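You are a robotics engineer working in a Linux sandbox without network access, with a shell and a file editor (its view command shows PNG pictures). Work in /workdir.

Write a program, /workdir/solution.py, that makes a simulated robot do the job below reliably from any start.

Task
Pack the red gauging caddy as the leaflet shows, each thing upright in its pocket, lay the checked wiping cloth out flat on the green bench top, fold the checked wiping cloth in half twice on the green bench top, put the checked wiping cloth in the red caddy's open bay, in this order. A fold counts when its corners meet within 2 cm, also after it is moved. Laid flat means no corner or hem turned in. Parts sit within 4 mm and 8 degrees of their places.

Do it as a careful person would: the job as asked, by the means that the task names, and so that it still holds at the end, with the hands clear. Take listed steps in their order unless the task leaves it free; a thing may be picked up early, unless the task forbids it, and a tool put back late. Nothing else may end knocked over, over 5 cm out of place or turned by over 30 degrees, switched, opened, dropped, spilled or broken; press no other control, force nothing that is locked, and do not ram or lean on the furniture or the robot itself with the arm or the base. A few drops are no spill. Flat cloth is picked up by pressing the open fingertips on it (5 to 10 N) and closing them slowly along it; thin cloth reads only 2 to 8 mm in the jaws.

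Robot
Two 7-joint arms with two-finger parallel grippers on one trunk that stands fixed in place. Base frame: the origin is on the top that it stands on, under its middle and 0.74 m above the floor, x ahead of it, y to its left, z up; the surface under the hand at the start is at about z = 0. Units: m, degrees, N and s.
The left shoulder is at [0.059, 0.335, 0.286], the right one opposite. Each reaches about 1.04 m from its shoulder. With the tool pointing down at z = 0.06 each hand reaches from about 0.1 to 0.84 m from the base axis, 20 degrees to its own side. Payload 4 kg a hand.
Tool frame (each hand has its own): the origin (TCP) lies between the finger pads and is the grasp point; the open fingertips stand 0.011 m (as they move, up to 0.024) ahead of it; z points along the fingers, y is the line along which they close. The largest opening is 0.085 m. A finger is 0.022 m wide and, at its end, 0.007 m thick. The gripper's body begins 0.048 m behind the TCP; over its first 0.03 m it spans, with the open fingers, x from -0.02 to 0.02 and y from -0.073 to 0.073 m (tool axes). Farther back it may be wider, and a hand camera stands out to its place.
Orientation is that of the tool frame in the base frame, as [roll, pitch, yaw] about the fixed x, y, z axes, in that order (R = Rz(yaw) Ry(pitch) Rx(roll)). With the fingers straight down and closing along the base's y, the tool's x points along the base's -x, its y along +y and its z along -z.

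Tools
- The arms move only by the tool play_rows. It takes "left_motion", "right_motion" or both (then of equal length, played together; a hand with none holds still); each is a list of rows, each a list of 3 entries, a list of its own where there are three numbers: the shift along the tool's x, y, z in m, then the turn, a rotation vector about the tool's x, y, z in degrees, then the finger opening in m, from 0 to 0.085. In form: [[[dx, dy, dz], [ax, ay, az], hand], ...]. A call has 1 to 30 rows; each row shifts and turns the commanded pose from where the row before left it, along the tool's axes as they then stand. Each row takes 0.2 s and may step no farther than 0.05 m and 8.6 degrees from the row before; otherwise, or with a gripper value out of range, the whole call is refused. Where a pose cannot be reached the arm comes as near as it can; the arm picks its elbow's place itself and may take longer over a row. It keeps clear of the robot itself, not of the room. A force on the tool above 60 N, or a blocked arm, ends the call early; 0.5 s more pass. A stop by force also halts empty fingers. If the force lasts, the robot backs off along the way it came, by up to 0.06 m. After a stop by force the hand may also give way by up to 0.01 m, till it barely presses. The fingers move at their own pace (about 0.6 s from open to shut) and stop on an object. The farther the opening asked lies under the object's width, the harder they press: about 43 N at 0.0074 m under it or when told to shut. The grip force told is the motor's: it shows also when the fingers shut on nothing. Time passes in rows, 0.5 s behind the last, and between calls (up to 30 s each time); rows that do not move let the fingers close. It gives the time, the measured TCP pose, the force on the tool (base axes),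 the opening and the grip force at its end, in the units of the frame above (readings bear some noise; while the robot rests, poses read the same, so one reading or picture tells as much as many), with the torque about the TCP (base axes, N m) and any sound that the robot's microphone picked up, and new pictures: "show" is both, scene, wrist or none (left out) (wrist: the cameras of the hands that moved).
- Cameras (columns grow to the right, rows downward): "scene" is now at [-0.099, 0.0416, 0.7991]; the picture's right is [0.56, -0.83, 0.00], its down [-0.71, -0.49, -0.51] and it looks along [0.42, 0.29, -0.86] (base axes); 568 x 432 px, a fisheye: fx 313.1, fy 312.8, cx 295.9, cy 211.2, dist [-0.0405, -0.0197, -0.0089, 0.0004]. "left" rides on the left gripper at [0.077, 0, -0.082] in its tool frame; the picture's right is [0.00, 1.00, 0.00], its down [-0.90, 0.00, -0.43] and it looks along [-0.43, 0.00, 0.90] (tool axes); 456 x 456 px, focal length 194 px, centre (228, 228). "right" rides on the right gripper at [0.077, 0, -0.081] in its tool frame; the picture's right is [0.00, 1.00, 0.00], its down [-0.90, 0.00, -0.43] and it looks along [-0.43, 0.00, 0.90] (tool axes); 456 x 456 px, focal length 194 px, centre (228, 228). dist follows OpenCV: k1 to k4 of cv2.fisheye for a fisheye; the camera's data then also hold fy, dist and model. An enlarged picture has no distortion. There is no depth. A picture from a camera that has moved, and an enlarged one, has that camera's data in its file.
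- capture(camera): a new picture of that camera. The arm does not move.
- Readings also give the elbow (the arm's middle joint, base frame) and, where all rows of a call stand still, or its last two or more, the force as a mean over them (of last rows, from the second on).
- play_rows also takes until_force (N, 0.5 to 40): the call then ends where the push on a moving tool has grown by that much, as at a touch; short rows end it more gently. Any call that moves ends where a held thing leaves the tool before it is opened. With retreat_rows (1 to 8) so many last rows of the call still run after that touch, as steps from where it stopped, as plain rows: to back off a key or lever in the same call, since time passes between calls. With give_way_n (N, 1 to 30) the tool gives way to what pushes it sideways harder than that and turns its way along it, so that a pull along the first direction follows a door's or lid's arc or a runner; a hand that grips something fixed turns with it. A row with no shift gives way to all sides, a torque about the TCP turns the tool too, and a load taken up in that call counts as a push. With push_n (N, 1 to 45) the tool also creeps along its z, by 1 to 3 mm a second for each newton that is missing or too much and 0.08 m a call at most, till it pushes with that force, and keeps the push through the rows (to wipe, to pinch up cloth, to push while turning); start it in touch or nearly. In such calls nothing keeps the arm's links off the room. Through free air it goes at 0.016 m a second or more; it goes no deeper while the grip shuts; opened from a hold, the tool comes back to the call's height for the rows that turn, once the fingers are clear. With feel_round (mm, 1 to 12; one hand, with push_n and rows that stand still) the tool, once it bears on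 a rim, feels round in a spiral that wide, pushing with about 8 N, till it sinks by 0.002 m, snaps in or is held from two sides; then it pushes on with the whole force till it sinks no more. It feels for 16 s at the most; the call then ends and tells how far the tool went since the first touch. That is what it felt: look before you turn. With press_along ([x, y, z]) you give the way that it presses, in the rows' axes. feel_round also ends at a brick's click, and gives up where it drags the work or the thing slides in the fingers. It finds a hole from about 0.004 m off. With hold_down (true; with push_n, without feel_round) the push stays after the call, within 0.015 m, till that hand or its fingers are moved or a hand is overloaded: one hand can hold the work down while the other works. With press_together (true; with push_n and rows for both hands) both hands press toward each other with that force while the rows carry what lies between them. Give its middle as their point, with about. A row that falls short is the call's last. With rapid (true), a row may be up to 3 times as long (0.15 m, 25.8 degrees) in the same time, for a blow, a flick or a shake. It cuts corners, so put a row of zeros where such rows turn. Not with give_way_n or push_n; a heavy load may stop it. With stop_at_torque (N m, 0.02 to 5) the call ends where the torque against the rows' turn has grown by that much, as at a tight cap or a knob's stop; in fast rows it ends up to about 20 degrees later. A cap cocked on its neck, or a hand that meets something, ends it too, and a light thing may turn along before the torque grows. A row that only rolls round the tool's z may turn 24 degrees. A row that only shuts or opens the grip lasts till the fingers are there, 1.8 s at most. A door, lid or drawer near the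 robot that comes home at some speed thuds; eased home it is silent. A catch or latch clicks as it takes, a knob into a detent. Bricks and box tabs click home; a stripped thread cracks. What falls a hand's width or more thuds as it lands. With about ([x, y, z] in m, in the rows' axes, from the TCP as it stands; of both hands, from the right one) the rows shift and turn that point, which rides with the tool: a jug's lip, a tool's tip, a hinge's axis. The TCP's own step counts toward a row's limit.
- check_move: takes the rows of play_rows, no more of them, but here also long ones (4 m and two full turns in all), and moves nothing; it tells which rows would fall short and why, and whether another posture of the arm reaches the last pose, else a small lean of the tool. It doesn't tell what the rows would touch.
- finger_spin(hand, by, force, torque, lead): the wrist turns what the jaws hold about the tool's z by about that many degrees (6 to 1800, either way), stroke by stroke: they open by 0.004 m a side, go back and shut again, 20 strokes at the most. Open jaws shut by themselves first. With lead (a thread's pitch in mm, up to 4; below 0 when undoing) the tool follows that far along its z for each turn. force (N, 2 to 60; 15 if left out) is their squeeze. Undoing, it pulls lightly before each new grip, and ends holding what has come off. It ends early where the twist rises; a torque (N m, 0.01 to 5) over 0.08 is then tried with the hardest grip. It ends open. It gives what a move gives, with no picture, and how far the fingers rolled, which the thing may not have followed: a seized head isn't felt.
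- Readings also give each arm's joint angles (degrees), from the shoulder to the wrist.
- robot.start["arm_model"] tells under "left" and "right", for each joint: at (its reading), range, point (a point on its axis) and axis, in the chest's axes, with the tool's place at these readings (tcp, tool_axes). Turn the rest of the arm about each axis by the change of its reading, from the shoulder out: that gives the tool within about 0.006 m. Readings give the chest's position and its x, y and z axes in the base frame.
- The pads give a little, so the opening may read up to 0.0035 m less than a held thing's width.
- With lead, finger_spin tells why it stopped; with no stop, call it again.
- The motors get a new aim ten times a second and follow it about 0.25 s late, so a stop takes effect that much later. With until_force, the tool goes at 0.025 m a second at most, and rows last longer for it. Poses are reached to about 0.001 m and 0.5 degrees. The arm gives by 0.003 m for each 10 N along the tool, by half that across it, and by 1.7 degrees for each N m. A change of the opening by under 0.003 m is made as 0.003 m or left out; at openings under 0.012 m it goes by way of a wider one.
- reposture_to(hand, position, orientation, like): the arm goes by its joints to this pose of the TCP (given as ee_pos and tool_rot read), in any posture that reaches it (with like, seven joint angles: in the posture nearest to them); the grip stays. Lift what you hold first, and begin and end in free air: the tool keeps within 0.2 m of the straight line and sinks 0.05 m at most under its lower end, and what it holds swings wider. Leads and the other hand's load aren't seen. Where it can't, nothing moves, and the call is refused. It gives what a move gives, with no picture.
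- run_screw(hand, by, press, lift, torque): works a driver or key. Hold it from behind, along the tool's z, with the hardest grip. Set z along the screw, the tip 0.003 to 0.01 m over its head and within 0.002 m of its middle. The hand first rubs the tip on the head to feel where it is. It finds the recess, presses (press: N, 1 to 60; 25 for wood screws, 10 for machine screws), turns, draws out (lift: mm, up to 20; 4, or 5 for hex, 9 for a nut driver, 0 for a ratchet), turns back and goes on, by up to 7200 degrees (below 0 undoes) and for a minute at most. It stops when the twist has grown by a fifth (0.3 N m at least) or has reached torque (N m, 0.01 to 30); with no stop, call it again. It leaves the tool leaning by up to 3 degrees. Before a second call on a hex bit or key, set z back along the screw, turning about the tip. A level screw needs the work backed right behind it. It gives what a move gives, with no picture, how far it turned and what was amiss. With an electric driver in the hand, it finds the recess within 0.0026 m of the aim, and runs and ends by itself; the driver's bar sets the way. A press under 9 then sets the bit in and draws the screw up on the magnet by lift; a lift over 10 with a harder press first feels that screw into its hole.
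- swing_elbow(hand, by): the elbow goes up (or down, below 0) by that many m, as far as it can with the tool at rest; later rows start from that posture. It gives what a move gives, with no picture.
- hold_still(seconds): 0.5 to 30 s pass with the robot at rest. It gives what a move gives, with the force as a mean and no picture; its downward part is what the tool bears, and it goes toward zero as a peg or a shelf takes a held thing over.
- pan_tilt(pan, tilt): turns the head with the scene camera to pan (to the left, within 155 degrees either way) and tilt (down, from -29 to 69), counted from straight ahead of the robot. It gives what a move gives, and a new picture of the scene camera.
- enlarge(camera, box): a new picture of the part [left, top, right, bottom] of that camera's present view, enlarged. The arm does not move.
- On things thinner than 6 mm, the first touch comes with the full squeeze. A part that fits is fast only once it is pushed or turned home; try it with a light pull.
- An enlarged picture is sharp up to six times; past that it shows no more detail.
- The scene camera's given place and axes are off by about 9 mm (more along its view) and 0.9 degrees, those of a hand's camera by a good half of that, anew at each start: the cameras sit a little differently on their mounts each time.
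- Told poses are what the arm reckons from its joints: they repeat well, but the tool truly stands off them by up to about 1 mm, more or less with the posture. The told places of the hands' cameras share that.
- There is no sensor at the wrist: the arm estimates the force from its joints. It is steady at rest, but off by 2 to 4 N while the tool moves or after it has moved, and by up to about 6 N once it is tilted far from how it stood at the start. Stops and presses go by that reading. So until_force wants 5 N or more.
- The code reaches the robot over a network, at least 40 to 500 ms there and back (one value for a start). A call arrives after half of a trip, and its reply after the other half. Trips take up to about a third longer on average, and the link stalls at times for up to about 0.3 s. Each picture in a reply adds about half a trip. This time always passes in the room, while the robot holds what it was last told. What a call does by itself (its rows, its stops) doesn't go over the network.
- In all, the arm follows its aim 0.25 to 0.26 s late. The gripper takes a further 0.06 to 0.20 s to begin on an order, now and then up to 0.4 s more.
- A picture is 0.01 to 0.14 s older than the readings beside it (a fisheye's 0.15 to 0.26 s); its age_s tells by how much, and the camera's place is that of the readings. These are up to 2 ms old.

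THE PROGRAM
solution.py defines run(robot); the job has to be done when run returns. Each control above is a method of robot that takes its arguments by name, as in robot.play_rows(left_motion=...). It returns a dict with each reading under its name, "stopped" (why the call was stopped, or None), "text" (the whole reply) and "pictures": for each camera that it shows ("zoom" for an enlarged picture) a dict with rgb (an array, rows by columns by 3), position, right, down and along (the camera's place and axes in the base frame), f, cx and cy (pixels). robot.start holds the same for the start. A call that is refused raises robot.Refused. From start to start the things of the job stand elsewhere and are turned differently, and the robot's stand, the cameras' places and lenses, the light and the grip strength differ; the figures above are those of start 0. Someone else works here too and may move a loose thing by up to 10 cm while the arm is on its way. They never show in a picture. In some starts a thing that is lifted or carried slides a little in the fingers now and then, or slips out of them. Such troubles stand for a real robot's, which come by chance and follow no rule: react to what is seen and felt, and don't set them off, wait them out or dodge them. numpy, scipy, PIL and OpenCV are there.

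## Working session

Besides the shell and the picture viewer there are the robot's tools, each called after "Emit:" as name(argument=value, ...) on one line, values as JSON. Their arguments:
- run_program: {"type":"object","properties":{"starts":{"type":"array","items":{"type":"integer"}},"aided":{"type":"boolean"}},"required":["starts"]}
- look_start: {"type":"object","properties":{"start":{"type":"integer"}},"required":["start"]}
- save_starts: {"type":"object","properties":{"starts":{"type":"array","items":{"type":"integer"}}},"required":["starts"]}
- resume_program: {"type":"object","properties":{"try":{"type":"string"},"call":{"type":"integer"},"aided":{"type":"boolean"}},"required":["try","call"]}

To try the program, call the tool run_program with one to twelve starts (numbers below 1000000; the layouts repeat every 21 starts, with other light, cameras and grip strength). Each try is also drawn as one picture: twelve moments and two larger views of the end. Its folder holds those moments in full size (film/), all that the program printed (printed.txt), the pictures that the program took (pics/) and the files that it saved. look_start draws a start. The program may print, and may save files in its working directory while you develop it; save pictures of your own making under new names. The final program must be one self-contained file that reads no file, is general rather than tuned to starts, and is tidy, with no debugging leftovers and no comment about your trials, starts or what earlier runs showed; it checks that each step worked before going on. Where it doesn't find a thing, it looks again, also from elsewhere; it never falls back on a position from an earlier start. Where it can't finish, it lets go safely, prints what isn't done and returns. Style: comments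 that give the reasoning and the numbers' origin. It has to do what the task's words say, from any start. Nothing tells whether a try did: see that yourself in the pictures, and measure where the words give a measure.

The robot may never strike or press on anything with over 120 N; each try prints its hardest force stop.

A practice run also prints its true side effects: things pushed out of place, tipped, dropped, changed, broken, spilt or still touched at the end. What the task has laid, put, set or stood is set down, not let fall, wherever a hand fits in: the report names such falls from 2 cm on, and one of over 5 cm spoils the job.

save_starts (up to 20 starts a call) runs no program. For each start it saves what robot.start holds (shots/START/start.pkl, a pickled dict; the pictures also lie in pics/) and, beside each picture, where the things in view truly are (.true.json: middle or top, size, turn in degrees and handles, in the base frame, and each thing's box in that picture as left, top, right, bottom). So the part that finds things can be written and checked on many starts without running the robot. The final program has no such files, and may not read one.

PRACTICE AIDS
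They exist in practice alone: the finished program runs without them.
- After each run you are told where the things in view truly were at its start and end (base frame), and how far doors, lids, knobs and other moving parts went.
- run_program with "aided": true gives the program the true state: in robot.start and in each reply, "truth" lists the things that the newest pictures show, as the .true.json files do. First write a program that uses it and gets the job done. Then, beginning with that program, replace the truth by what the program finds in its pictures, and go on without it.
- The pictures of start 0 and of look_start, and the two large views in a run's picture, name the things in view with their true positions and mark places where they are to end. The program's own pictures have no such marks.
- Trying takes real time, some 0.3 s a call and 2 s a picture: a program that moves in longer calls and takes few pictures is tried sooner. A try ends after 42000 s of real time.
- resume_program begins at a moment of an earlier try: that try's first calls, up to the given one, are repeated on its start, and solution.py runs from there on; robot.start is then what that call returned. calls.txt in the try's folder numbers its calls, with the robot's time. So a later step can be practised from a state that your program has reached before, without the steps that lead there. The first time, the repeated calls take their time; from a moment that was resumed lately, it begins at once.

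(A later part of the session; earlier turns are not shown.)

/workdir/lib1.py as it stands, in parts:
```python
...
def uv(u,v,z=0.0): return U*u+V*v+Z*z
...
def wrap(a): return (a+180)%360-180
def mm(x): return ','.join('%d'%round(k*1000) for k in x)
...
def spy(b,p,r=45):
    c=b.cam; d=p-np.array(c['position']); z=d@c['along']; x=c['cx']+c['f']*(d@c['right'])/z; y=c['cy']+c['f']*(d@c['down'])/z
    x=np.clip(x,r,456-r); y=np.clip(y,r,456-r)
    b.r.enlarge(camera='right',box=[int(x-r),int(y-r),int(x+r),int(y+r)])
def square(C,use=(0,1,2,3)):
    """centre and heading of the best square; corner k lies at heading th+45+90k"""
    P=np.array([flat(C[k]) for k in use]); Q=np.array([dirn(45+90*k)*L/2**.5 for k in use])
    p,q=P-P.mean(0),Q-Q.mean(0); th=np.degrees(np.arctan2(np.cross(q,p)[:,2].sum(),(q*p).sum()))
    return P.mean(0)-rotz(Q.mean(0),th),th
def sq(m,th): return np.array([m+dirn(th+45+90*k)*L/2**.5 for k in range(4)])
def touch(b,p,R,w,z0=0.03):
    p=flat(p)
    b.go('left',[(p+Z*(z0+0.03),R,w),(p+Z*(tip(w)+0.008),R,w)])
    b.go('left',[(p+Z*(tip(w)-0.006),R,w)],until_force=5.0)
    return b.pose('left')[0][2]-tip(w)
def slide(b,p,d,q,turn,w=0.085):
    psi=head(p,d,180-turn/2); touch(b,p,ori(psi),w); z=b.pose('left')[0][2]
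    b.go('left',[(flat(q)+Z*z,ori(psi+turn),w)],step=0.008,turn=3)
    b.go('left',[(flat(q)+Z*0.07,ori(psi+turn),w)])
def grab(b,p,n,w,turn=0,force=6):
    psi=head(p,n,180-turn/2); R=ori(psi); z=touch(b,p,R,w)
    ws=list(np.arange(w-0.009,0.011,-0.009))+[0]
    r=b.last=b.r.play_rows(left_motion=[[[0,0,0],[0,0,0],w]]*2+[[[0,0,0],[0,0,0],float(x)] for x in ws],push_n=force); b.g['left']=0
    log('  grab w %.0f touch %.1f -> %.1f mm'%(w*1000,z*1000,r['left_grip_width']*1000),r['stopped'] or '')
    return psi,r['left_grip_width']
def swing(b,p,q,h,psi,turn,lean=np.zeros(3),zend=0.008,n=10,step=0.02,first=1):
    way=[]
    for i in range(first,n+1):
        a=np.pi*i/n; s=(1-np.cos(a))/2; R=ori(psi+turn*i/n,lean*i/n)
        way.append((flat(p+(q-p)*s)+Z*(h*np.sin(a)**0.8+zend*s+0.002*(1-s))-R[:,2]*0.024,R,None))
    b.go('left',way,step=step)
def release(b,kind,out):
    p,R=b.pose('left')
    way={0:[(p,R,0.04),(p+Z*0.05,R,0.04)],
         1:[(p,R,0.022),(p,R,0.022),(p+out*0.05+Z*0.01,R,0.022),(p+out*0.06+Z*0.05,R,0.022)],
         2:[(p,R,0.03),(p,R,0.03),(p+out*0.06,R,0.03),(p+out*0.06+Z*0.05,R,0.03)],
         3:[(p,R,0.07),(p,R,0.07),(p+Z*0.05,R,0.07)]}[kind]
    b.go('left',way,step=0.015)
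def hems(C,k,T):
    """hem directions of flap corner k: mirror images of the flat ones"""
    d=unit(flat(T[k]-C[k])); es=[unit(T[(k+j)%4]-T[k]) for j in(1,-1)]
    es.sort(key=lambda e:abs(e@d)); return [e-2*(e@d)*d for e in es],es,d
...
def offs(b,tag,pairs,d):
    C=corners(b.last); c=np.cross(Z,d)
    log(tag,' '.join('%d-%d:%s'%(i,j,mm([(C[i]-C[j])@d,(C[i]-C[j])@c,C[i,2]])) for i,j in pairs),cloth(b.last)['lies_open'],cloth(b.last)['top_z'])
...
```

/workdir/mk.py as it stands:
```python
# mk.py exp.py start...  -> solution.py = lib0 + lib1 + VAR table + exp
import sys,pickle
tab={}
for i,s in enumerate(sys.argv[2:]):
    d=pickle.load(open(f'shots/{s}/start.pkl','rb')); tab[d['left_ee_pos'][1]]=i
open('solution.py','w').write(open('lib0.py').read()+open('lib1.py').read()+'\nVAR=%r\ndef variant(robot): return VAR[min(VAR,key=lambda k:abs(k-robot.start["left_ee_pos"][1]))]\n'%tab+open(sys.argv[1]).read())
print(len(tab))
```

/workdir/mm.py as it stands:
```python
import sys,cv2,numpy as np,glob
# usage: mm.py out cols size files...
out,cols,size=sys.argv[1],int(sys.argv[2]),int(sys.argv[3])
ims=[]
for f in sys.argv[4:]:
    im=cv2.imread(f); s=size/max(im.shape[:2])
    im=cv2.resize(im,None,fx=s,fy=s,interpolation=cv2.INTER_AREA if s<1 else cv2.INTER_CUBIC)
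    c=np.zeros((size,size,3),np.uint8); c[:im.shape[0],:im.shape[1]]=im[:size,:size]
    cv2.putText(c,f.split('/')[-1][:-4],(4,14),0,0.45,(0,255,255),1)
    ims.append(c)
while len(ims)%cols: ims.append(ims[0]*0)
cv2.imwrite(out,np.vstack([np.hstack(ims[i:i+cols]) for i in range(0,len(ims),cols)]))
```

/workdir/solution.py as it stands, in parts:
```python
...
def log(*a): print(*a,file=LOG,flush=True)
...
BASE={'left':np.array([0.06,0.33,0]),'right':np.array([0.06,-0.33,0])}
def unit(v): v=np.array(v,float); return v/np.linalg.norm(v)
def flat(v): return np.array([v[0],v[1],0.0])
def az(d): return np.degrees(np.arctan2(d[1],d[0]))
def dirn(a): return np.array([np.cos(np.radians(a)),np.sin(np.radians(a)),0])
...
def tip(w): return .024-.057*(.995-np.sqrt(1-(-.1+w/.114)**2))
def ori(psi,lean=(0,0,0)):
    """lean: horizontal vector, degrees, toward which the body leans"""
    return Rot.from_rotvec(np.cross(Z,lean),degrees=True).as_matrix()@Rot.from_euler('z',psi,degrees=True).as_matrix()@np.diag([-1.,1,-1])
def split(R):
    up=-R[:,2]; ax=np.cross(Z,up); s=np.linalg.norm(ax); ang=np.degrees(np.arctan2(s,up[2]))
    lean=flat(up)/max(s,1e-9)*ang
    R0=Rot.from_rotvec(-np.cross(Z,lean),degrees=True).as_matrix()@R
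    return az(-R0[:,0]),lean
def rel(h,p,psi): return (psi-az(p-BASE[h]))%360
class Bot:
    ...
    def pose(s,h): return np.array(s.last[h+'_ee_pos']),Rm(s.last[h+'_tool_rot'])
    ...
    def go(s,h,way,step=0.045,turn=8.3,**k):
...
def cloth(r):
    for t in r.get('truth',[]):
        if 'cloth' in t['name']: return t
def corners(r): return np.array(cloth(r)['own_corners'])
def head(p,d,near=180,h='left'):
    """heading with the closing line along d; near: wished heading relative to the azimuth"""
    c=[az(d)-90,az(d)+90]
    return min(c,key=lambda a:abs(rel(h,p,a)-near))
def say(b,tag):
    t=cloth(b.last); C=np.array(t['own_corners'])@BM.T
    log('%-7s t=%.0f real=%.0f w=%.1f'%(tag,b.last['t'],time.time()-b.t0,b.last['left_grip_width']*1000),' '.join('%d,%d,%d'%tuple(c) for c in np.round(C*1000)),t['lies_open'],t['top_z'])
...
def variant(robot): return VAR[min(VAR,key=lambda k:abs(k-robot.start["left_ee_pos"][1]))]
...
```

```bash
cd /workdir; for s in 0 1 2 7 8 9 10 11; do echo == $s; grep -v "^end\|^let go\|^start\|^lifted\|^over\|^down" runs/010_start$s/log.txt | cut -c1-120 | sed 's/t=[0-9]* real=[0-9]* //'; done
```

```text
== 0
slid    w=85.1 795,150,5 610,226,8 832,17,2 948,-44,1 0.69 0.024
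  grab w 32 touch 2.2 -> 1.6 mm 
TRY 2 (12, 14, 32) z 36 mv 6 turn -42 True
FLAP 2 kind 0 err 19,10,35
  grab w 32 touch 2.2 -> 1.6 mm 
TRY 0 (12, 14, 32) z 41 mv 1 turn -60 True
FLAP 0 kind 0 err -10,23,17
TIDY m 831,95,0 th -3 short 35,29,25,21 z 17,2,35,1
pressed2 w=0.0 952,236,17 721,252,2 676,-57,30 956,-61,1 0.86 0.03
TIDY m 826,93,0 th -3 short 30,30,9,20 z 17,2,30,1
pulled0 w=0.0 994,262,5 739,271,2 706,-37,22 966,-57,1 0.9 0.022
TIDY m 851,110,0 th -4 short 12,24,14,19 z 5,2,22,1
pressed2 w=0.0 994,262,5 739,271,2 705,-37,23 966,-57,1 0.9 0.023
TIDY m 851,110,0 th -5 short 12,24,13,19 z 5,2,23,1
pulled2 w=0.0 982,238,6 729,257,2 686,-54,20 948,-76,1 0.9 0.02
  grab w 34 touch 0.9 -> 2.3 mm 
F1a 2-1:3,-12,10 0.48 0.033
  grab w 34 touch 2.3 -> 5.9 mm 
F1b 2-1:5,-9,5 3-0:-35,3,14 0.46 0.021
  grab w 45 touch 2.0 -> 7.9 mm 
F2 2-1:-12,-6,3 3-1:-51,7,19 0-1:-31,2,32 0.24 0.036
  grab w 50 touch 3.5 -> 5.2 mm 
BAY 2-1:12,8,5 3-1:174,-31,5 0-1:172,-47,44 0.24 0.076
== 1
slid    w=85.3 790,151,4 595,194,8 846,22,2 972,-18,1 0.69 0.024
  grab w 32 touch 2.6 -> 2.0 mm 
TRY 2 (12, 14, 32) z 48 mv 5 turn -42 True
FLAP 2 kind 1 err -2,-11,14
  grab w 32 touch 2.6 -> 2.3 mm 
TRY 0 (12, 14, 32) z 43 mv 0 turn -73 True
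left SHORT at [0.4385 0.7963 0.0689] err [ 0.0015 -0.0112  0.0361] q [-54.0, 83.0, -28.2, 6.9, 23.4, 115.8, 66.9]
left SHORT at [0.441  0.801  0.0685] err [-0.0267 -0.0477 -0.0504] q [-53.1, 84.6, -27.7, 2.1, 23.7, 117.6, 68.2]
FLAP 0 kind 1 err 14,13,14
TIDY m 790,90,0 th 15 short 2,6,-5,5 z 14,1,11,1
pressed0 w=0.0 904,281,10 607,202,1 677,-105,11 977,-17,1 0.97 0.016
TIDY m 791,90,0 th 14 short -1,5,-6,6 z 10,1,11,1
  grab w 34 touch 1.9 -> 2.9 mm 
F1a 2-1:-41,-9,36 0.61 0.036
  grab w 34 touch 1.8 -> 2.3 mm 
F1b 2-1:-67,-9,6 3-0:-44,8,16 0.47 0.029
  grab w 45 touch 2.3 -> 2.3 mm 
left SHORT at [0.3528 0.517  0.0439] err [ 0.0088  0.0159 -0.0413] q [-58.4, 80.4, -86.0, 144.9, 102.1, 105.7, -59.9]
F2 2-1:-5,66,4 3-1:-5,40,3 0-1:-14,14,4 0.24 0.055
  grab w 70 touch 4.5 -> 4.3 mm 
BAY 2-1:143,84,5 3-1:144,66,12 0-1:136,33,50 0.22 0.074
== 2
slid    w=85.3 785,147,4 595,204,8 833,13,2 952,-37,1 0.69 0.024
  grab w 32 touch 3.3 -> 2.3 mm 
TRY 2 (12, 14, 32) z 41 mv 4 turn -41 True
FLAP 2 kind 2 err -10,-6,13
  grab w 32 touch 3.3 -> 2.3 mm 
TRY 0 (12, 14, 32) z 40 mv 0 turn -73 True
FLAP 0 kind 2 err 18,15,10
TIDY m 777,87,0 th 9 short -4,2,-3,4 z 10,1,12,1
  grab w 34 touch 2.1 -> 2.3 mm 
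F1a 2-1:-12,-5,17 0.57 0.029
  grab w 34 touch 2.2 -> 2.3 mm 
F1b 2-1:-3,-8,13 3-0:-38,1,17 0.52 0.018
  grab w 45 touch 2.6 -> 5.2 mm 
F2 2-1:-7,-1,3 3-1:12,26,1 0-1:0,-23,1 0.28 0.023
  grab w 50 touch 5.4 -> 3.5 mm 
BAY 2-1:47,4,6 3-1:145,81,5 0-1:183,36,9 0.23 0.073
== 7
slid    w=85.1 798,146,5 614,227,8 829,11,2 942,-54,1 0.68 0.024
  grab w 32 touch 2.8 -> 2.3 mm 
TRY 2 (12, 14, 32) z 41 mv 7 turn -42 True
FLAP 2 kind 3 err -1,-5,17
  grab w 32 touch 2.7 -> 2.3 mm 
TRY 0 (12, 14, 32) z 43 mv 0 turn -73 True
FLAP 0 kind 3 err 1,16,16
TIDY m 778,90,0 th 4 short 4,8,-1,5 z 16,1,17,1
pressed0 w=0.0 924,261,11 619,233,1 636,-80,17 940,-52,1 0.96 0.017
TIDY m 780,91,0 th 4 short -3,6,-3,6 z 11,1,17,1
pulled2 w=0.0 918,250,11 610,228,1 619,-89,11 933,-64,1 0.99 0.012
TIDY m 770,81,0 th 3 short -4,3,-7,2 z 11,1,11,1
  grab w 34 touch 1.8 -> 2.3 mm 
F1a 2-1:-33,-17,30 0.63 0.03
  grab w 34 touch 2.1 -> 2.3 mm 
F1b 2-1:-9,-22,7 3-0:-41,9,15 0.51 0.029
  grab w 45 touch 2.2 -> 3.2 mm 
F2 2-1:-19,8,3 3-1:12,24,6 0-1:-18,-20,28 0.27 0.034
  grab w 70 touch 3.5 -> 8.7 mm 
BAY 2-1:24,-7,10 3-1:28,29,12 0-1:56,-9,5 0.21 0.069
== 8
slid    w=85.2 794,142,5 601,195,8 844,13,2 967,-33,1 0.69 0.024
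  grab w 32 touch 2.4 -> 2.4 mm 
TRY 2 (12, 14, 32) z 42 mv 3 turn -42 True
FLAP 2 kind 0 err -5,-4,14
  grab w 32 touch 2.3 -> 4.1 mm 
TRY 0 (12, 14, 32) z 44 mv 1 turn -74 False
  grab w 30 touch 2.1 -> 10.1 mm 
TRY 0 (12, 12, 30) z 44 mv 1 turn -66 False
  grab w 36 touch 2.4 -> 2.9 mm 
TRY 0 (14, 16, 36) z 43 mv 2 turn -62 True
FLAP 0 kind 0 err -13,10,22
TIDY m 785,82,0 th 13 short 9,8,-3,6 z 22,1,11,1
pressed0 w=0.0 905,264,15 610,203,1 667,-108,11 967,-31,1 0.95 0.02
TIDY m 787,82,0 th 12 short 3,6,-5,8 z 15,1,11,1
pulled0 w=0.0 926,271,1 613,214,1 670,-96,12 973,-34,1 0.98 0.013
TIDY m 795,89,0 th 10 short -3,-1,-3,5 z 1,1,12,1
  grab w 34 touch 1.6 -> 2.4 mm 
F1a 2-1:-17,-1,20 0.59 0.035
  grab w 34 touch 1.7 -> 2.4 mm 
F1b 2-1:2,-6,9 3-0:-33,2,20 0.5 0.021
  grab w 45 touch 2.9 -> 2.4 mm 
F2 2-1:-6,-2,9 3-1:-18,70,14 0-1:-276,-38,6 0.36 0.042
  grab w 50 touch 3.7 -> 5.5 mm 
BAY 2-1:35,-21,10 3-1:91,41,53 0-1:-12,-135,5 0.21 0.065
== 9
slid    w=85.1 795,144,5 612,226,8 825,9,2 937,-57,1 0.68 0.024
  grab w 32 touch 2.4 -> 2.5 mm 
TRY 2 (12, 14, 32) z 41 mv 5 turn -42 True
left SHORT at [0.4646 0.3525 0.0649] err [ 0.0025  0.0031 -0.0185] q [9.7, 34.2, -9.4, 130.8, 87.6, 32.1, -59.2]
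FLAP 2 kind 1 err 3,-6,18
  grab w 32 touch 2.5 -> 2.5 mm 
TRY 0 (12, 14, 32) z 43 mv 1 turn -74 True
left SHORT at [0.4709 0.7865 0.067 ] err [-0.0024 -0.0243  0.0342] q [-48.4, 84.8, -32.3, 1.3, 31.8, 116.5, 70.4]
left SHORT at [0.4708 0.7867 0.0672] err [-0.0399 -0.0447 -0.0498] q [-48.4, 84.8, -32.4, 1.4, 31.8, 116.4, 70.4]
FLAP 0 kind 1 err 8,7,11
TIDY m 777,84,0 th 3 short 1,0,3,3 z 11,1,18,1
pressed2 w=0.0 922,249,11 614,233,1 624,-84,11 938,-64,1 0.99 0.011
TIDY m 775,83,0 th 3 short -1,1,-4,0 z 11,1,11,1
  grab w 34 touch 1.7 -> 2.5 mm 
F1a 2-1:-18,-13,5 0.6 0.028
  grab w 34 touch 2.0 -> 2.5 mm 
F1b 2-1:7,-30,2 3-0:-40,0,18 0.51 0.026
  grab w 45 touch 2.1 -> 8.1 mm 
left SHORT at [0.33   0.5874 0.0624] err [0.0027 0.004  0.0256] q [-85.4, 52.4, -66.3, 144.8, 116.9, 54.9, -27.9]
left SHORT at [0.3291 0.5879 0.0627] err [ 0.0396  0.0447 -0.0497] q [-85.9, 53.2, -67.3, 144.8, 116.5, 55.9, -27.3]
F2 2-1:-27,-7,3 3-1:-13,32,50 0-1:-35,-31,28 0.24 0.056
  grab w 70 touch 3.7 -> 8.7 mm 
BAY 2-1:-7,18,5 3-1:82,40,14 0-1:139,20,7 0.22 0.078
== 10
slid    w=85.2 804,151,4 617,218,8 844,18,2 967,-36,1 0.69 0.024
  grab w 32 touch 2.4 -> 1.9 mm 
TRY 2 (12, 14, 32) z 44 mv 3 turn -42 True
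FLAP 2 kind 2 err -62,-2,13
  grab w 32 touch 2.8 -> 2.9 mm 
TRY 0 (12, 14, 32) z 42 mv 0 turn -72 True
FLAP 0 kind 2 err 22,14,10
TIDY m 777,76,0 th -2 short -5,0,-3,1 z 10,1,12,1
  grab w 34 touch 1.9 -> 7.2 mm 
F1a 2-1:-36,-2,24 0.62 0.027
  grab w 34 touch 1.7 -> 2.4 mm 
F1b 2-1:-20,-7,7 3-0:-31,9,20 0.52 0.022
  grab w 45 touch 1.9 -> 5.3 mm 
F2 2-1:-5,19,3 3-1:23,11,1 0-1:19,-5,1 0.27 0.03
  grab w 50 touch 4.2 -> 5.5 mm 
BAY 2-1:18,61,7 3-1:80,67,5 0-1:106,42,5 0.2 0.069
== 11
slid    w=85.1 795,147,5 612,227,8 827,12,2 940,-52,1 0.68 0.024
  grab w 32 touch 2.4 -> 2.3 mm 
TRY 2 (12, 14, 32) z 42 mv 14 turn -42 False
  grab w 30 touch 2.0 -> 3.2 mm 
TRY 2 (12, 12, 30) z 42 mv 9 turn -40 False
  grab w 36 touch 2.5 -> 3.9 mm 
TRY 2 (14, 16, 36) z 41 mv 11 turn -38 False
  grab w 32 touch 2.3 -> 4.4 mm 
TRY 2 (10, 16, 32) z 45 mv 30 turn -35 False
  grab w 32 touch 2.2 -> 0.0 mm 
TRY 0 (12, 14, 32) z 2 mv 0 turn -67 False
  grab w 30 touch 2.1 -> 0.0 mm 
STOP stopped in row 3 (left hand): the held thing left the tool; the commanded pose is now the measured one
left SHORT at [0.4664 0.6943 0.0557] err [-0.0005 -0.0037 -0.0143] q [-48.9, 48.2, -12.1, 83.2, 11.5, 50.0, 6.9]
TRY 0 (12, 12, 30) z 2 mv 1 turn -68 False
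  grab w 36 touch 2.4 -> 2.3 mm 
TRY 0 (14, 16, 36) z 43 mv 0 turn -70 True
FLAP 0 kind 3 err -57,3,6
TIDY m 859,141,0 th 11 short 89,10,96,19 z 6,29,2,1
pressed2 w=0.0 895,267,6 712,292,29 839,18,2 989,-13,1 0.72 0.029
TIDY m 859,141,0 th 11 short 89,10,96,19 z 6,29,2,1
pulled2 w=0.0 987,184,3 726,243,27 777,-63,4 921,-122,1 0.8 0.027
TIDY m 853,60,0 th -7 short 38,-1,76,26 z 3,27,4,1
pressed2 w=0.0 987,184,3 726,243,27 777,-63,3 921,-122,1 0.8 0.027
TIDY m 853,60,0 th -7 short 38,-1,76,26 z 3,27,3,1
pulled2 w=0.0 972,99,3 728,206,27 712,-104,4 847,-190,1 0.81 0.027
  grab w 34 touch 1.4 -> 2.3 mm 
F1a 2-1:-3,-38,1 0.33 0.04
  grab w 34 touch 4.8 -> 2.8 mm 
F1b 2-1:18,-84,3 3-0:-54,12,4 0.41 0.037
  grab w 45 touch 1.8 -> 6.9 mm 
F2 2-1:-58,-41,1 3-1:-62,2,41 0-1:-50,-37,38 0.22 0.06
  grab w 70 touch 4.4 -> 12.0 mm 
BAY 2-1:106,21,5 3-1:104,41,67 0-1:128,23,46 0.21 0.071
```

```bash
cd /workdir && ls runs/010_start10/pics/*.png | xargs -n1 basename | tr '\n' ' '; python3 mm.py /tmp/a.png 4 380 $(ls runs/010_start10/pics/*.png | tail -12); tail -9 runs/010_start10/log.txt | cut -c1-120;  tail -9 runs/010_start7/log.txt | cut -c1-120
```

```text
000_left.png 000_right.png 000_scene.png 002_right.png 015_zoom.png 018_zoom.png 025_zoom.png 028_zoom.png 036_zoom.png 044_zoom.png 050_zoom.png 053_zoom.png 060_zoom.png 063_right.png 068_left.png end     t=87 real=757 w=5.3 692,229,17 642,229,1 646,209,6 684,215,25 0.24 0.041
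let go  t=89 real=777 w=70.1 624,235,1 643,230,1 646,211,3 619,220,1 0.27 0.03
F2 2-1:-5,19,3 3-1:23,11,1 0-1:19,-5,1 0.27 0.03
  grab w 50 touch 4.2 -> 5.5 mm 
lifted  t=106 real=994 w=2.9 700,137,267 755,205,7 712,204,6 695,122,254 0.12 0.284
over    t=111 real=1062 w=2.4 401,101,201 473,110,21 445,163,10 383,110,188 0.15 0.219
down    t=115 real=1135 w=2.4 517,214,5 475,109,17 444,164,7 486,210,5 0.2 0.073
let go  t=117 real=1153 w=40.3 520,213,5 474,108,19 444,164,7 484,212,5 0.2 0.069
BAY 2-1:18,61,7 3-1:80,67,5 0-1:106,42,5 0.2 0.069
end     t=103 real=879 w=3.2 649,212,52 619,214,1 639,207,3 625,174,28 0.25 0.052
let go  t=105 real=921 w=40.5 636,235,28 619,214,1 639,207,3 608,190,6 0.27 0.034
F2 2-1:-19,8,3 3-1:12,24,6 0-1:-18,-20,28 0.27 0.034
  grab w 70 touch 3.5 -> 8.7 mm 
lifted  t=124 real=1165 w=7.6 717,130,265 721,127,247 728,126,273 694,104,276 0.12 0.302
over    t=129 real=1249 w=6.9 406,89,192 402,88,174 401,81,204 385,115,208 0.12 0.232
down    t=134 real=1324 w=7.1 520,203,5 505,190,5 518,199,17 499,233,19 0.19 0.074
let go  t=136 real=1348 w=40.5 550,223,5 504,190,5 526,202,10 503,231,12 0.21 0.069
BAY 2-1:24,-7,10 3-1:28,29,12 0-1:56,-9,5 0.21 0.069
```

View /tmp/a.png

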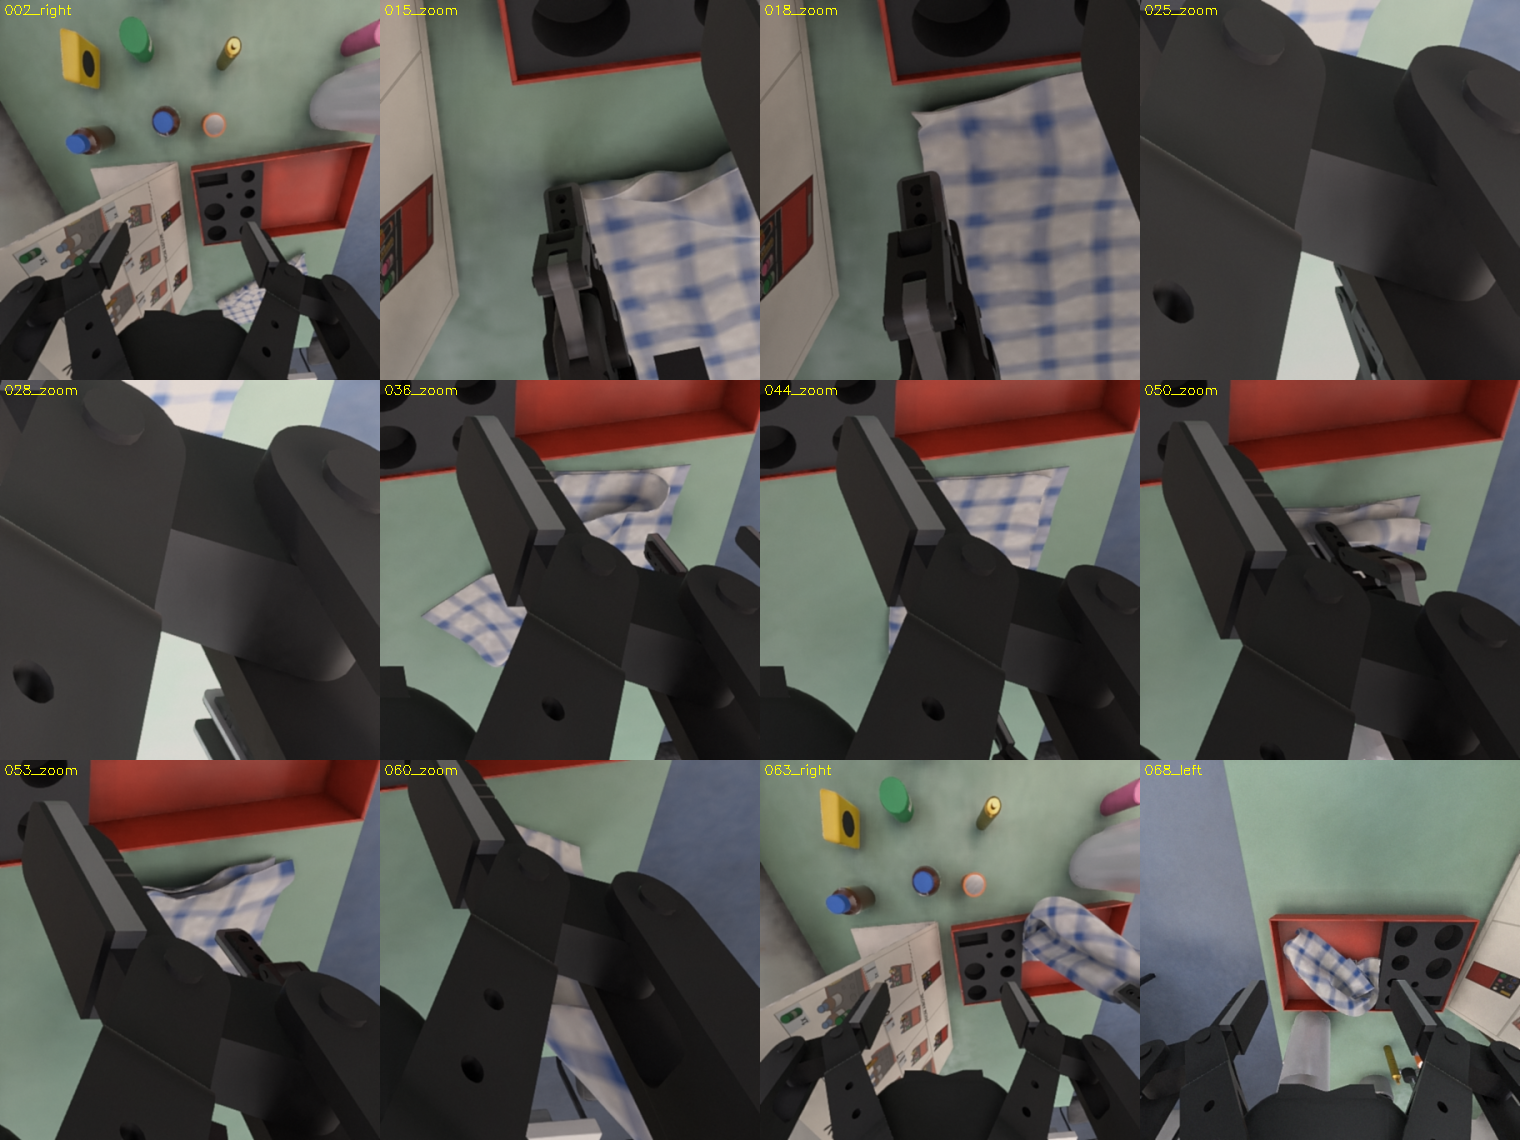

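```bash
cd /workdir
for s in 2 8 10; do echo == $s; grep -A7 "^TIDY" runs/010_start$s/log.txt | tail -7 | grep -v TIDY | cut -c1-120 | sed 's/t=[0-9]* real=[0-9]* //';  grep -B2 "^F1b" runs/010_start$s/log.txt | sed 's/t=[0-9]* real=[0-9]* //'; done; python3 mm.py /tmp/a.png 4 380 runs/010_start{0,1,2,7,8,9,11}/pics/$(echo '*_left.png') ; for s in 0 1 2 7 8 9 11 10; do ls runs/010_start$s/pics/*_left.png | tail -1; done > /tmp/l; python3 mm.py /tmp/a.png 4 330 $(cat /tmp/l); ls runs/010_start7/film
```

```text
== 2
  grab w 34 touch 2.1 -> 2.3 mm 
end     w=2.3 902,263,9 592,206,1 602,172,5 837,-6,1 0.59 0.029
let go  w=30.4 910,260,9 598,239,1 605,228,17 815,0,1 0.57 0.029
F1a 2-1:-12,-5,17 0.57 0.029
  grab w 34 touch 2.2 -> 2.3 mm 
end     w=2.3 913,275,5 598,235,1 607,233,13 912,229,3 0.51 0.019
let go  w=30.4 897,319,-4 594,226,1 602,225,13 902,281,17 0.52 0.018
end     w=2.3 913,275,5 598,235,1 607,233,13 912,229,3 0.51 0.019
let go  w=30.4 897,319,-4 594,226,1 602,225,13 902,281,17 0.52 0.018
F1b 2-1:-3,-8,13 3-0:-38,1,17 0.52 0.018
== 8
  grab w 34 touch 1.6 -> 2.4 mm 
end     w=2.4 919,255,1 607,199,1 618,168,4 815,-25,1 0.58 0.036
let go  w=40.3 919,255,1 605,198,1 609,182,20 815,-25,1 0.59 0.035
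F1a 2-1:-17,-1,20 0.59 0.035
  grab w 34 touch 1.7 -> 2.4 mm 
end     w=2.4 919,271,1 607,194,1 614,197,9 923,223,4 0.5 0.021
let go  w=40.3 919,271,1 607,194,1 613,197,9 922,238,20 0.5 0.021
end     w=2.4 919,271,1 607,194,1 614,197,9 923,223,4 0.5 0.021
let go  w=40.3 919,271,1 607,194,1 613,197,9 922,238,20 0.5 0.021
F1b 2-1:2,-6,9 3-0:-33,2,20 0.5 0.021
== 10
  grab w 34 touch 1.9 -> 7.2 mm 
end     w=1.7 935,225,9 622,233,1 624,194,20 808,-40,1 0.62 0.021
let go  w=70.8 935,225,9 621,233,1 622,197,24 808,-40,1 0.62 0.027
F1a 2-1:-36,-2,24 0.62 0.027
  grab w 34 touch 1.7 -> 2.4 mm 
end     w=2.4 940,237,4 621,231,1 627,211,7 931,194,2 0.51 0.022
let go  w=70.1 943,221,6 624,232,1 629,212,7 933,190,20 0.52 0.022
end     w=2.4 940,237,4 621,231,1 627,211,7 931,194,2 0.51 0.022
let go  w=70.1 943,221,6 624,232,1 629,212,7 933,190,20 0.52 0.022
F1b 2-1:-20,-7,7 3-0:-31,9,20 0.52 0.022
00_0s.png
01_11s.png
02_24s.png
03_36s.png
04_48s.png
05_60s.png
06_68s.png
07_82s.png
08_98s.png
09_110s.png
10_129s.png
11_139s.png
```

View /workdir/runs/010_start7/film.png

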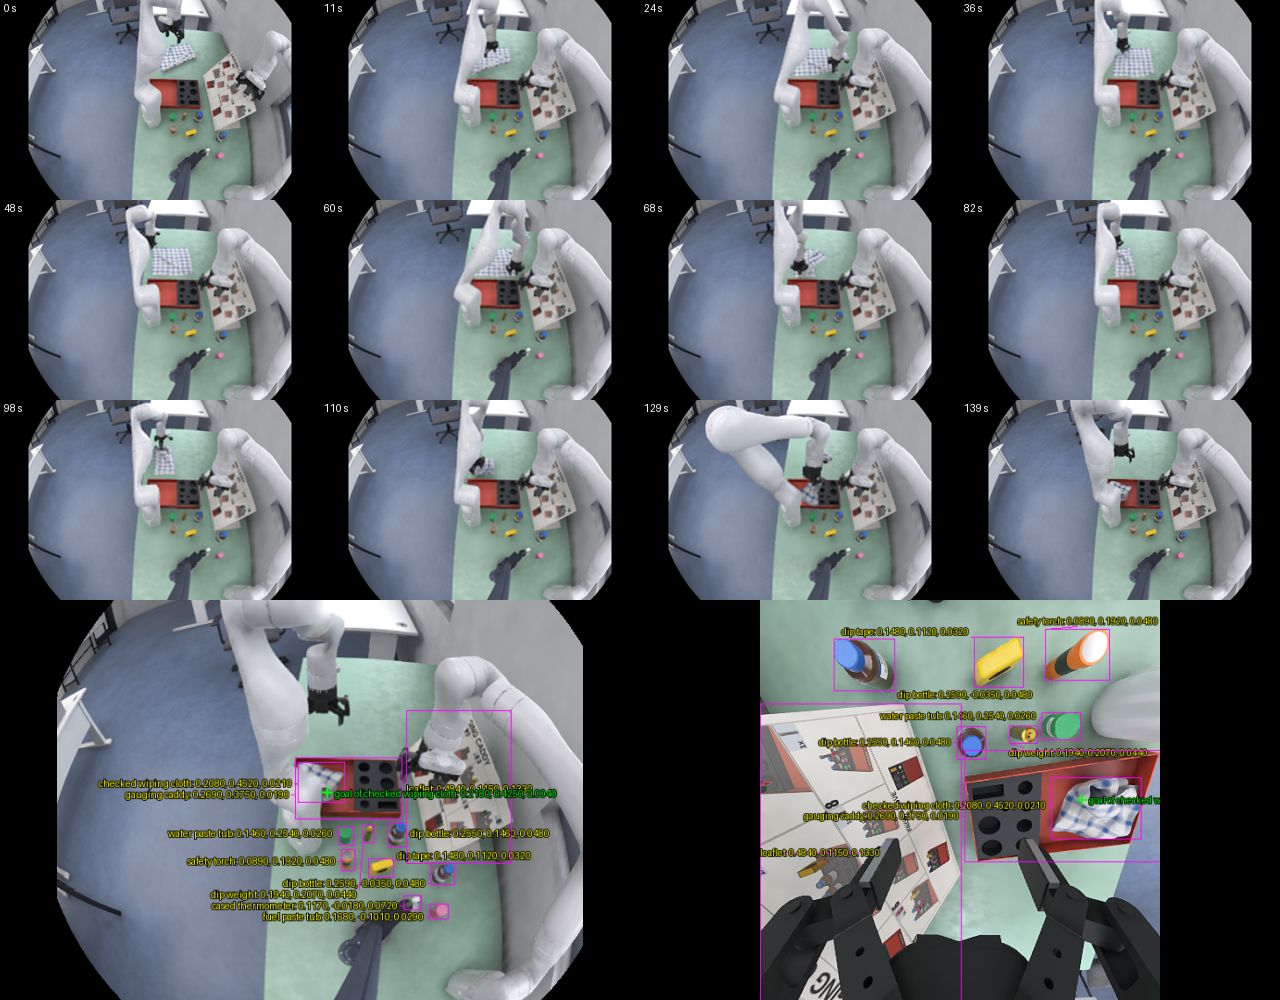

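```bash
cd /workdir
cat > lib2.py <<'E'
DAT=open('data.jsonl','w')
def watch(b):
    p=uv(0.30,-0.08,0.22); d=unit(flat(uv(0.77,0.1)-p)); R=ori(az(d)+180,-d*58)
    b.go('right',[(b.pose('right')[0]*[1,1,0]+Z*0.36,None,0),(np.array([0.28,0.0,0.36]),None,0)])
    b.last=b.r.reposture_to(hand='right',position=p.tolist(),orientation=Rot.from_matrix(R).as_euler('xyz',degrees=True).tolist())
    b.cam=b.r.capture(camera='right')['pictures']['right']
def top(b,tag,c=None,z=0.27):
    c=flat(np.array(cloth(b.last)['centre'])) if c is None else c
    psi=az(c-BASE['left'])+180; p=c+dirn(psi)*0.035+Z*z
    b.go('left',[(b.pose('left')[0]*[1,1,0]+Z*0.12,None,None),(p,ori(psi),0.085)])
    r=b.r.enlarge(camera='left',box=[78,0,378,300]); pic=r['pictures']['zoom']
    import cv2; name='top_%03d_%s.png'%(b.last['t'],tag); cv2.imwrite(name,pic['rgb'][:,:,::-1])
    print(json.dumps(dict(file=name,cloth=cloth(b.last),cam={k:np.array(x).tolist() for k,x in pic.items() if k!='rgb'})),file=DAT,flush=True)
def iron(b,p,d,w1=0.07,n=5):
    """p: where the trailing pad pins"""
    w0=0.012; R=ori(head(p,d,rel('left',p,split(b.pose('left')[1])[0]))); z=touch(b,p+d*w0/2,R,w0)
    way=[(flat(p)+d*w/2+Z*(z+tip(w)),R,float(w)) for w in np.linspace(w0,w1,9)[1:]]
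    b.go('left',way+way[-1:],push_n=n); b.go('left',[(way[-1][0]+Z*0.04,R,w1)]); say(b,'ironed')
def open_flap(b,k,hf,over_,od):
    for a,c2,w in[(12,14,32),(12,12,30),(14,16,36),(10,16,32)]:
        C=corners(b.last); T=sq(*square(C,(1,3))); (e,n),(e1,n1),d=hems(C,k,T)
        p=flat(C[k])+e*a/1000+n*c2/1000; turn=wrap(az(e1)-az(e))
        psi,g=grab(b,p,n,w/1000,turn); C1=corners(b.last)
        b.go('left',[(p+Z*0.07+d*0.012,ori(psi),0)],step=0.02); C2=corners(b.last); spy(b,p+Z*0.02,25)
        mv=np.linalg.norm(C2[3]-C1[3]); ok=C2[k,2]>0.02 and mv<0.008 and g<0.0035
        log('TRY',k,(a,c2,w),'z %.0f mv %.0f turn %.0f'%(C2[k,2]*1000,mv*1000,turn),ok)
        if ok:
            o=unit(unit(-n1)*(1-od)-e1*od); q=T[k]+e1*a/1000+n1*(c2+w/2)/1000+o*over_
            swing(b,p,q,hf*np.linalg.norm(T[k]-p)/2,psi,turn,zend=0.008,first=3); say(b,'end'); spy(b,uv(.77,.1),60)
            release(b,0,-n1); say(b,'let go'); iron(b,q+n1*0.04,-n1)
            C=corners(b.last); log('FLAP',k,'err',mm((C[k]-T[k])@BM.T),'open',cloth(b.last)['lies_open']); top(b,'flap%d'%k); return
        b.go('left',[(p+Z*0.03,None,0),(p+Z*0.03,None,0.04),(p+Z*0.06,None,0.04)],step=0.02)
def fold1(b,a1,s1,h1,a2,h2,both):
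    C=corners(b.last); m,th=square(C); T=sq(m,th); d=unit(T[1]-T[2]); e=unit(T[3]-T[2])
    p=flat(C[2])+e*0.013+d*0.014; psi,g=grab(b,p,d,0.034)
    q=T[1]+e*(0.013-s1)-d*a1; swing(b,p,q,h1,psi,0); say(b,'end'); release(b,0,d); say(b,'let go'); offs(b,'F1a',[(2,1)],d); top(b,'f1a')
    C=corners(b.last); e0=unit(flat(C[2]-C[3])); n=np.cross(Z,e0)*np.sign(np.cross(Z,e0)@d); turn=wrap(az(-e)-az(e0))
    p=flat(C[3])+e0*0.013+n*0.014; psi,g=grab(b,p,n,0.034,turn)
    c0=flat(C[0])+d*0.004*(C[0,2]>0.006)
    q=c0-e*0.010-d*a2; swing(b,p,q,h2,psi,turn); say(b,'end'); release(b,0,d); offs(b,'F1b',[(2,1),(3,0)],d)
    iron(b,q-d*0.04,d); offs(b,'F1i',[(2,1),(3,0)],d); C=corners(b.last)
    if C[2,2]>0.014: iron(b,flat(C[2])+e*0.013-d*0.04,d); offs(b,'F1j',[(2,1),(3,0)],d)
    top(b,'f1'); spy(b,uv(.77,.15),50)
    if both:
        for s in(0.03,0.155,0.28):
            C=corners(b.last); t=flat(C[1])+e*s-d*0.148; touch(b,t,ori(head(t,e,180)),0.04,0.04); b.go('left',[(t+Z*0.07,None,None)])
        offs(b,'F1c',[(2,1),(3,0)],d); top(b,'f1c'); spy(b,uv(.77,.15),50)
def fold2(b,a,ins,w,h,aim):
    """near edge (1,2) onto the far one (0,3)"""
    C=corners(b.last); d=-unit(flat(C[1]+C[2]-C[0]-C[3])); e=-np.cross(Z,d)
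    c=flat(C[1]+C[2])/2; p=c+e*a+d*ins; psi,g=grab(b,p,d,w)
    q=flat(C[0]+C[3])/2+e*a-d*aim; swing(b,p,q,h,psi,0,zend=0.012); say(b,'end'); spy(b,uv(.85,.15),40)
    release(b,0,d); offs(b,'F2',[(3,0),(2,0),(1,0)],d); spy(b,uv(.85,.15),40)
    iron(b,q-d*0.045,d,0.08); offs(b,'F2i',[(3,0),(2,0),(1,0)],d); top(b,'f2'); spy(b,uv(.85,.15),40)
    return d,e
def near_lean(t,z):
    r=flat(t-BASE['left']); n=np.linalg.norm(r)
    for a in range(0,40):
        if np.hypot(n+0.31*np.sin(np.radians(a)),z+0.31*np.cos(np.radians(a))-0.286)>0.258 and n+0.31*np.sin(np.radians(a))>0.17: break
    return r/n*a
def stow(b,d,e,kind,ins,w):
    C=corners(b.last); p=flat(C.mean(0))+e*0.08-d*(0.162-ins)
    psi=az(-V)+wrap(az(d)-45); R=ori(psi); z=touch(b,p,R,w,0.045); spy(b,p,40)
    ws=list(np.arange(w-0.009,0.011,-0.009))+[0]
    r=b.last=b.r.play_rows(left_motion=[[[0,0,0],[0,0,0],w]]*2+[[[0,0,0],[0,0,0],float(x)] for x in ws],push_n=6); b.g['left']=0
    log('  spine grab touch %.1f -> %.1f'%(z*1000,r['left_grip_width']*1000)); offs(b,'SP',[(3,0),(2,0),(1,0)],d)
    def at(u,z,v=0.146):
        t=uv(u,v); R=ori(-45,near_lean(t,z+0.024)); return (t+Z*z-R[:,2]*0.024,R,0)
    u0=p@U; h=[0.07,0.11,0.20,0.20][kind]
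    if kind<2: way=[at(u0-0.05,h*0.8),at(0.62,h),at(0.56,h)]
    else: way=[at(u0+0.02,0.07),at(u0+0.07,0.14),at(u0+0.09,h),at(0.62,h)]
    b.go('left',way,step=0.015); offs(b,'lift',[(3,0),(2,0),(1,0)],U); spy(b,uv(0.62,0.146,0.08),70)
    way=[[at(0.48,h),at(0.43,0.05),at(0.392,0.016)],[at(0.47,h),at(0.42,0.06),at(0.392,0.016)],
         [at(0.52,h),at(0.52,0.155),at(0.50,0.115),at(0.45,0.065),at(0.392,0.016)],
         [at(0.39,h),at(0.39,0.155),at(0.41,0.115),at(0.46,0.065),at(0.518,0.016)]][kind]
    b.go('left',way[:-2],step=0.015); b.r.capture(camera='right'); b.go('left',way[-2:],step=0.012); offs(b,'down',[(3,0),(2,0),(1,0)],U)
    t,R,_=way[-1]; b.go('left',[(t,R,0.03),(t,R,0.03),(t-R[:,2]*0.08,R,0.03)],step=0.015); say(b,'in bay'); offs(b,'BAY',[(3,0),(2,0),(1,0)],U)
    top(b,'bay',uv(0.50,0.146),0.22)
E
cat > e5.py <<'E'
def run(robot):
    b=Bot(robot); v=variant(robot); say(b,'start'); watch(b); top(b,'start')
    C=corners(b.last); m,th=square(C,(1,3))
    slide(b,m,flat(C[3]-C[1]),uv(0.80,0.10),np.clip(1.3*(45-th),-35,35)); say(b,'slid'); top(b,'slid')
    open_flap(b,2,[1.0,1.4][v//4%2],0.05,[0.0,0.5][v%2]); open_flap(b,0,0.9,0.015,0.5)
    C=corners(b.last); m,th=square(C); log('FLAT m',mm(m@BM.T),'th %.0f'%(th-45),'short',mm([L/2**.5-np.linalg.norm(flat(C[k])-m) for k in range(4)]),'z',mm(C[:,2]))
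    fold1(b,[0.045,0.038][v//2%2],0.006,[0.05,0.09][v//4%2],0.028,0.07,v%2)
    d,e=fold2(b,[0.02,0.045][v//2%2],0.018,0.045,0.08,0.04)
    stow(b,d,e,v%4,0.02,[0.05,0.065][v//4%2])
E
sed -i "s/+open('lib1.py').read()/+open('lib1.py').read()+open('lib2.py').read()/" mk.py; python3 mk.py e5.py 0 1 2 7 8 9 10 11 && python3 -c "
import ast;ast.parse(open('solution.py').read())"
```

```text
8
```

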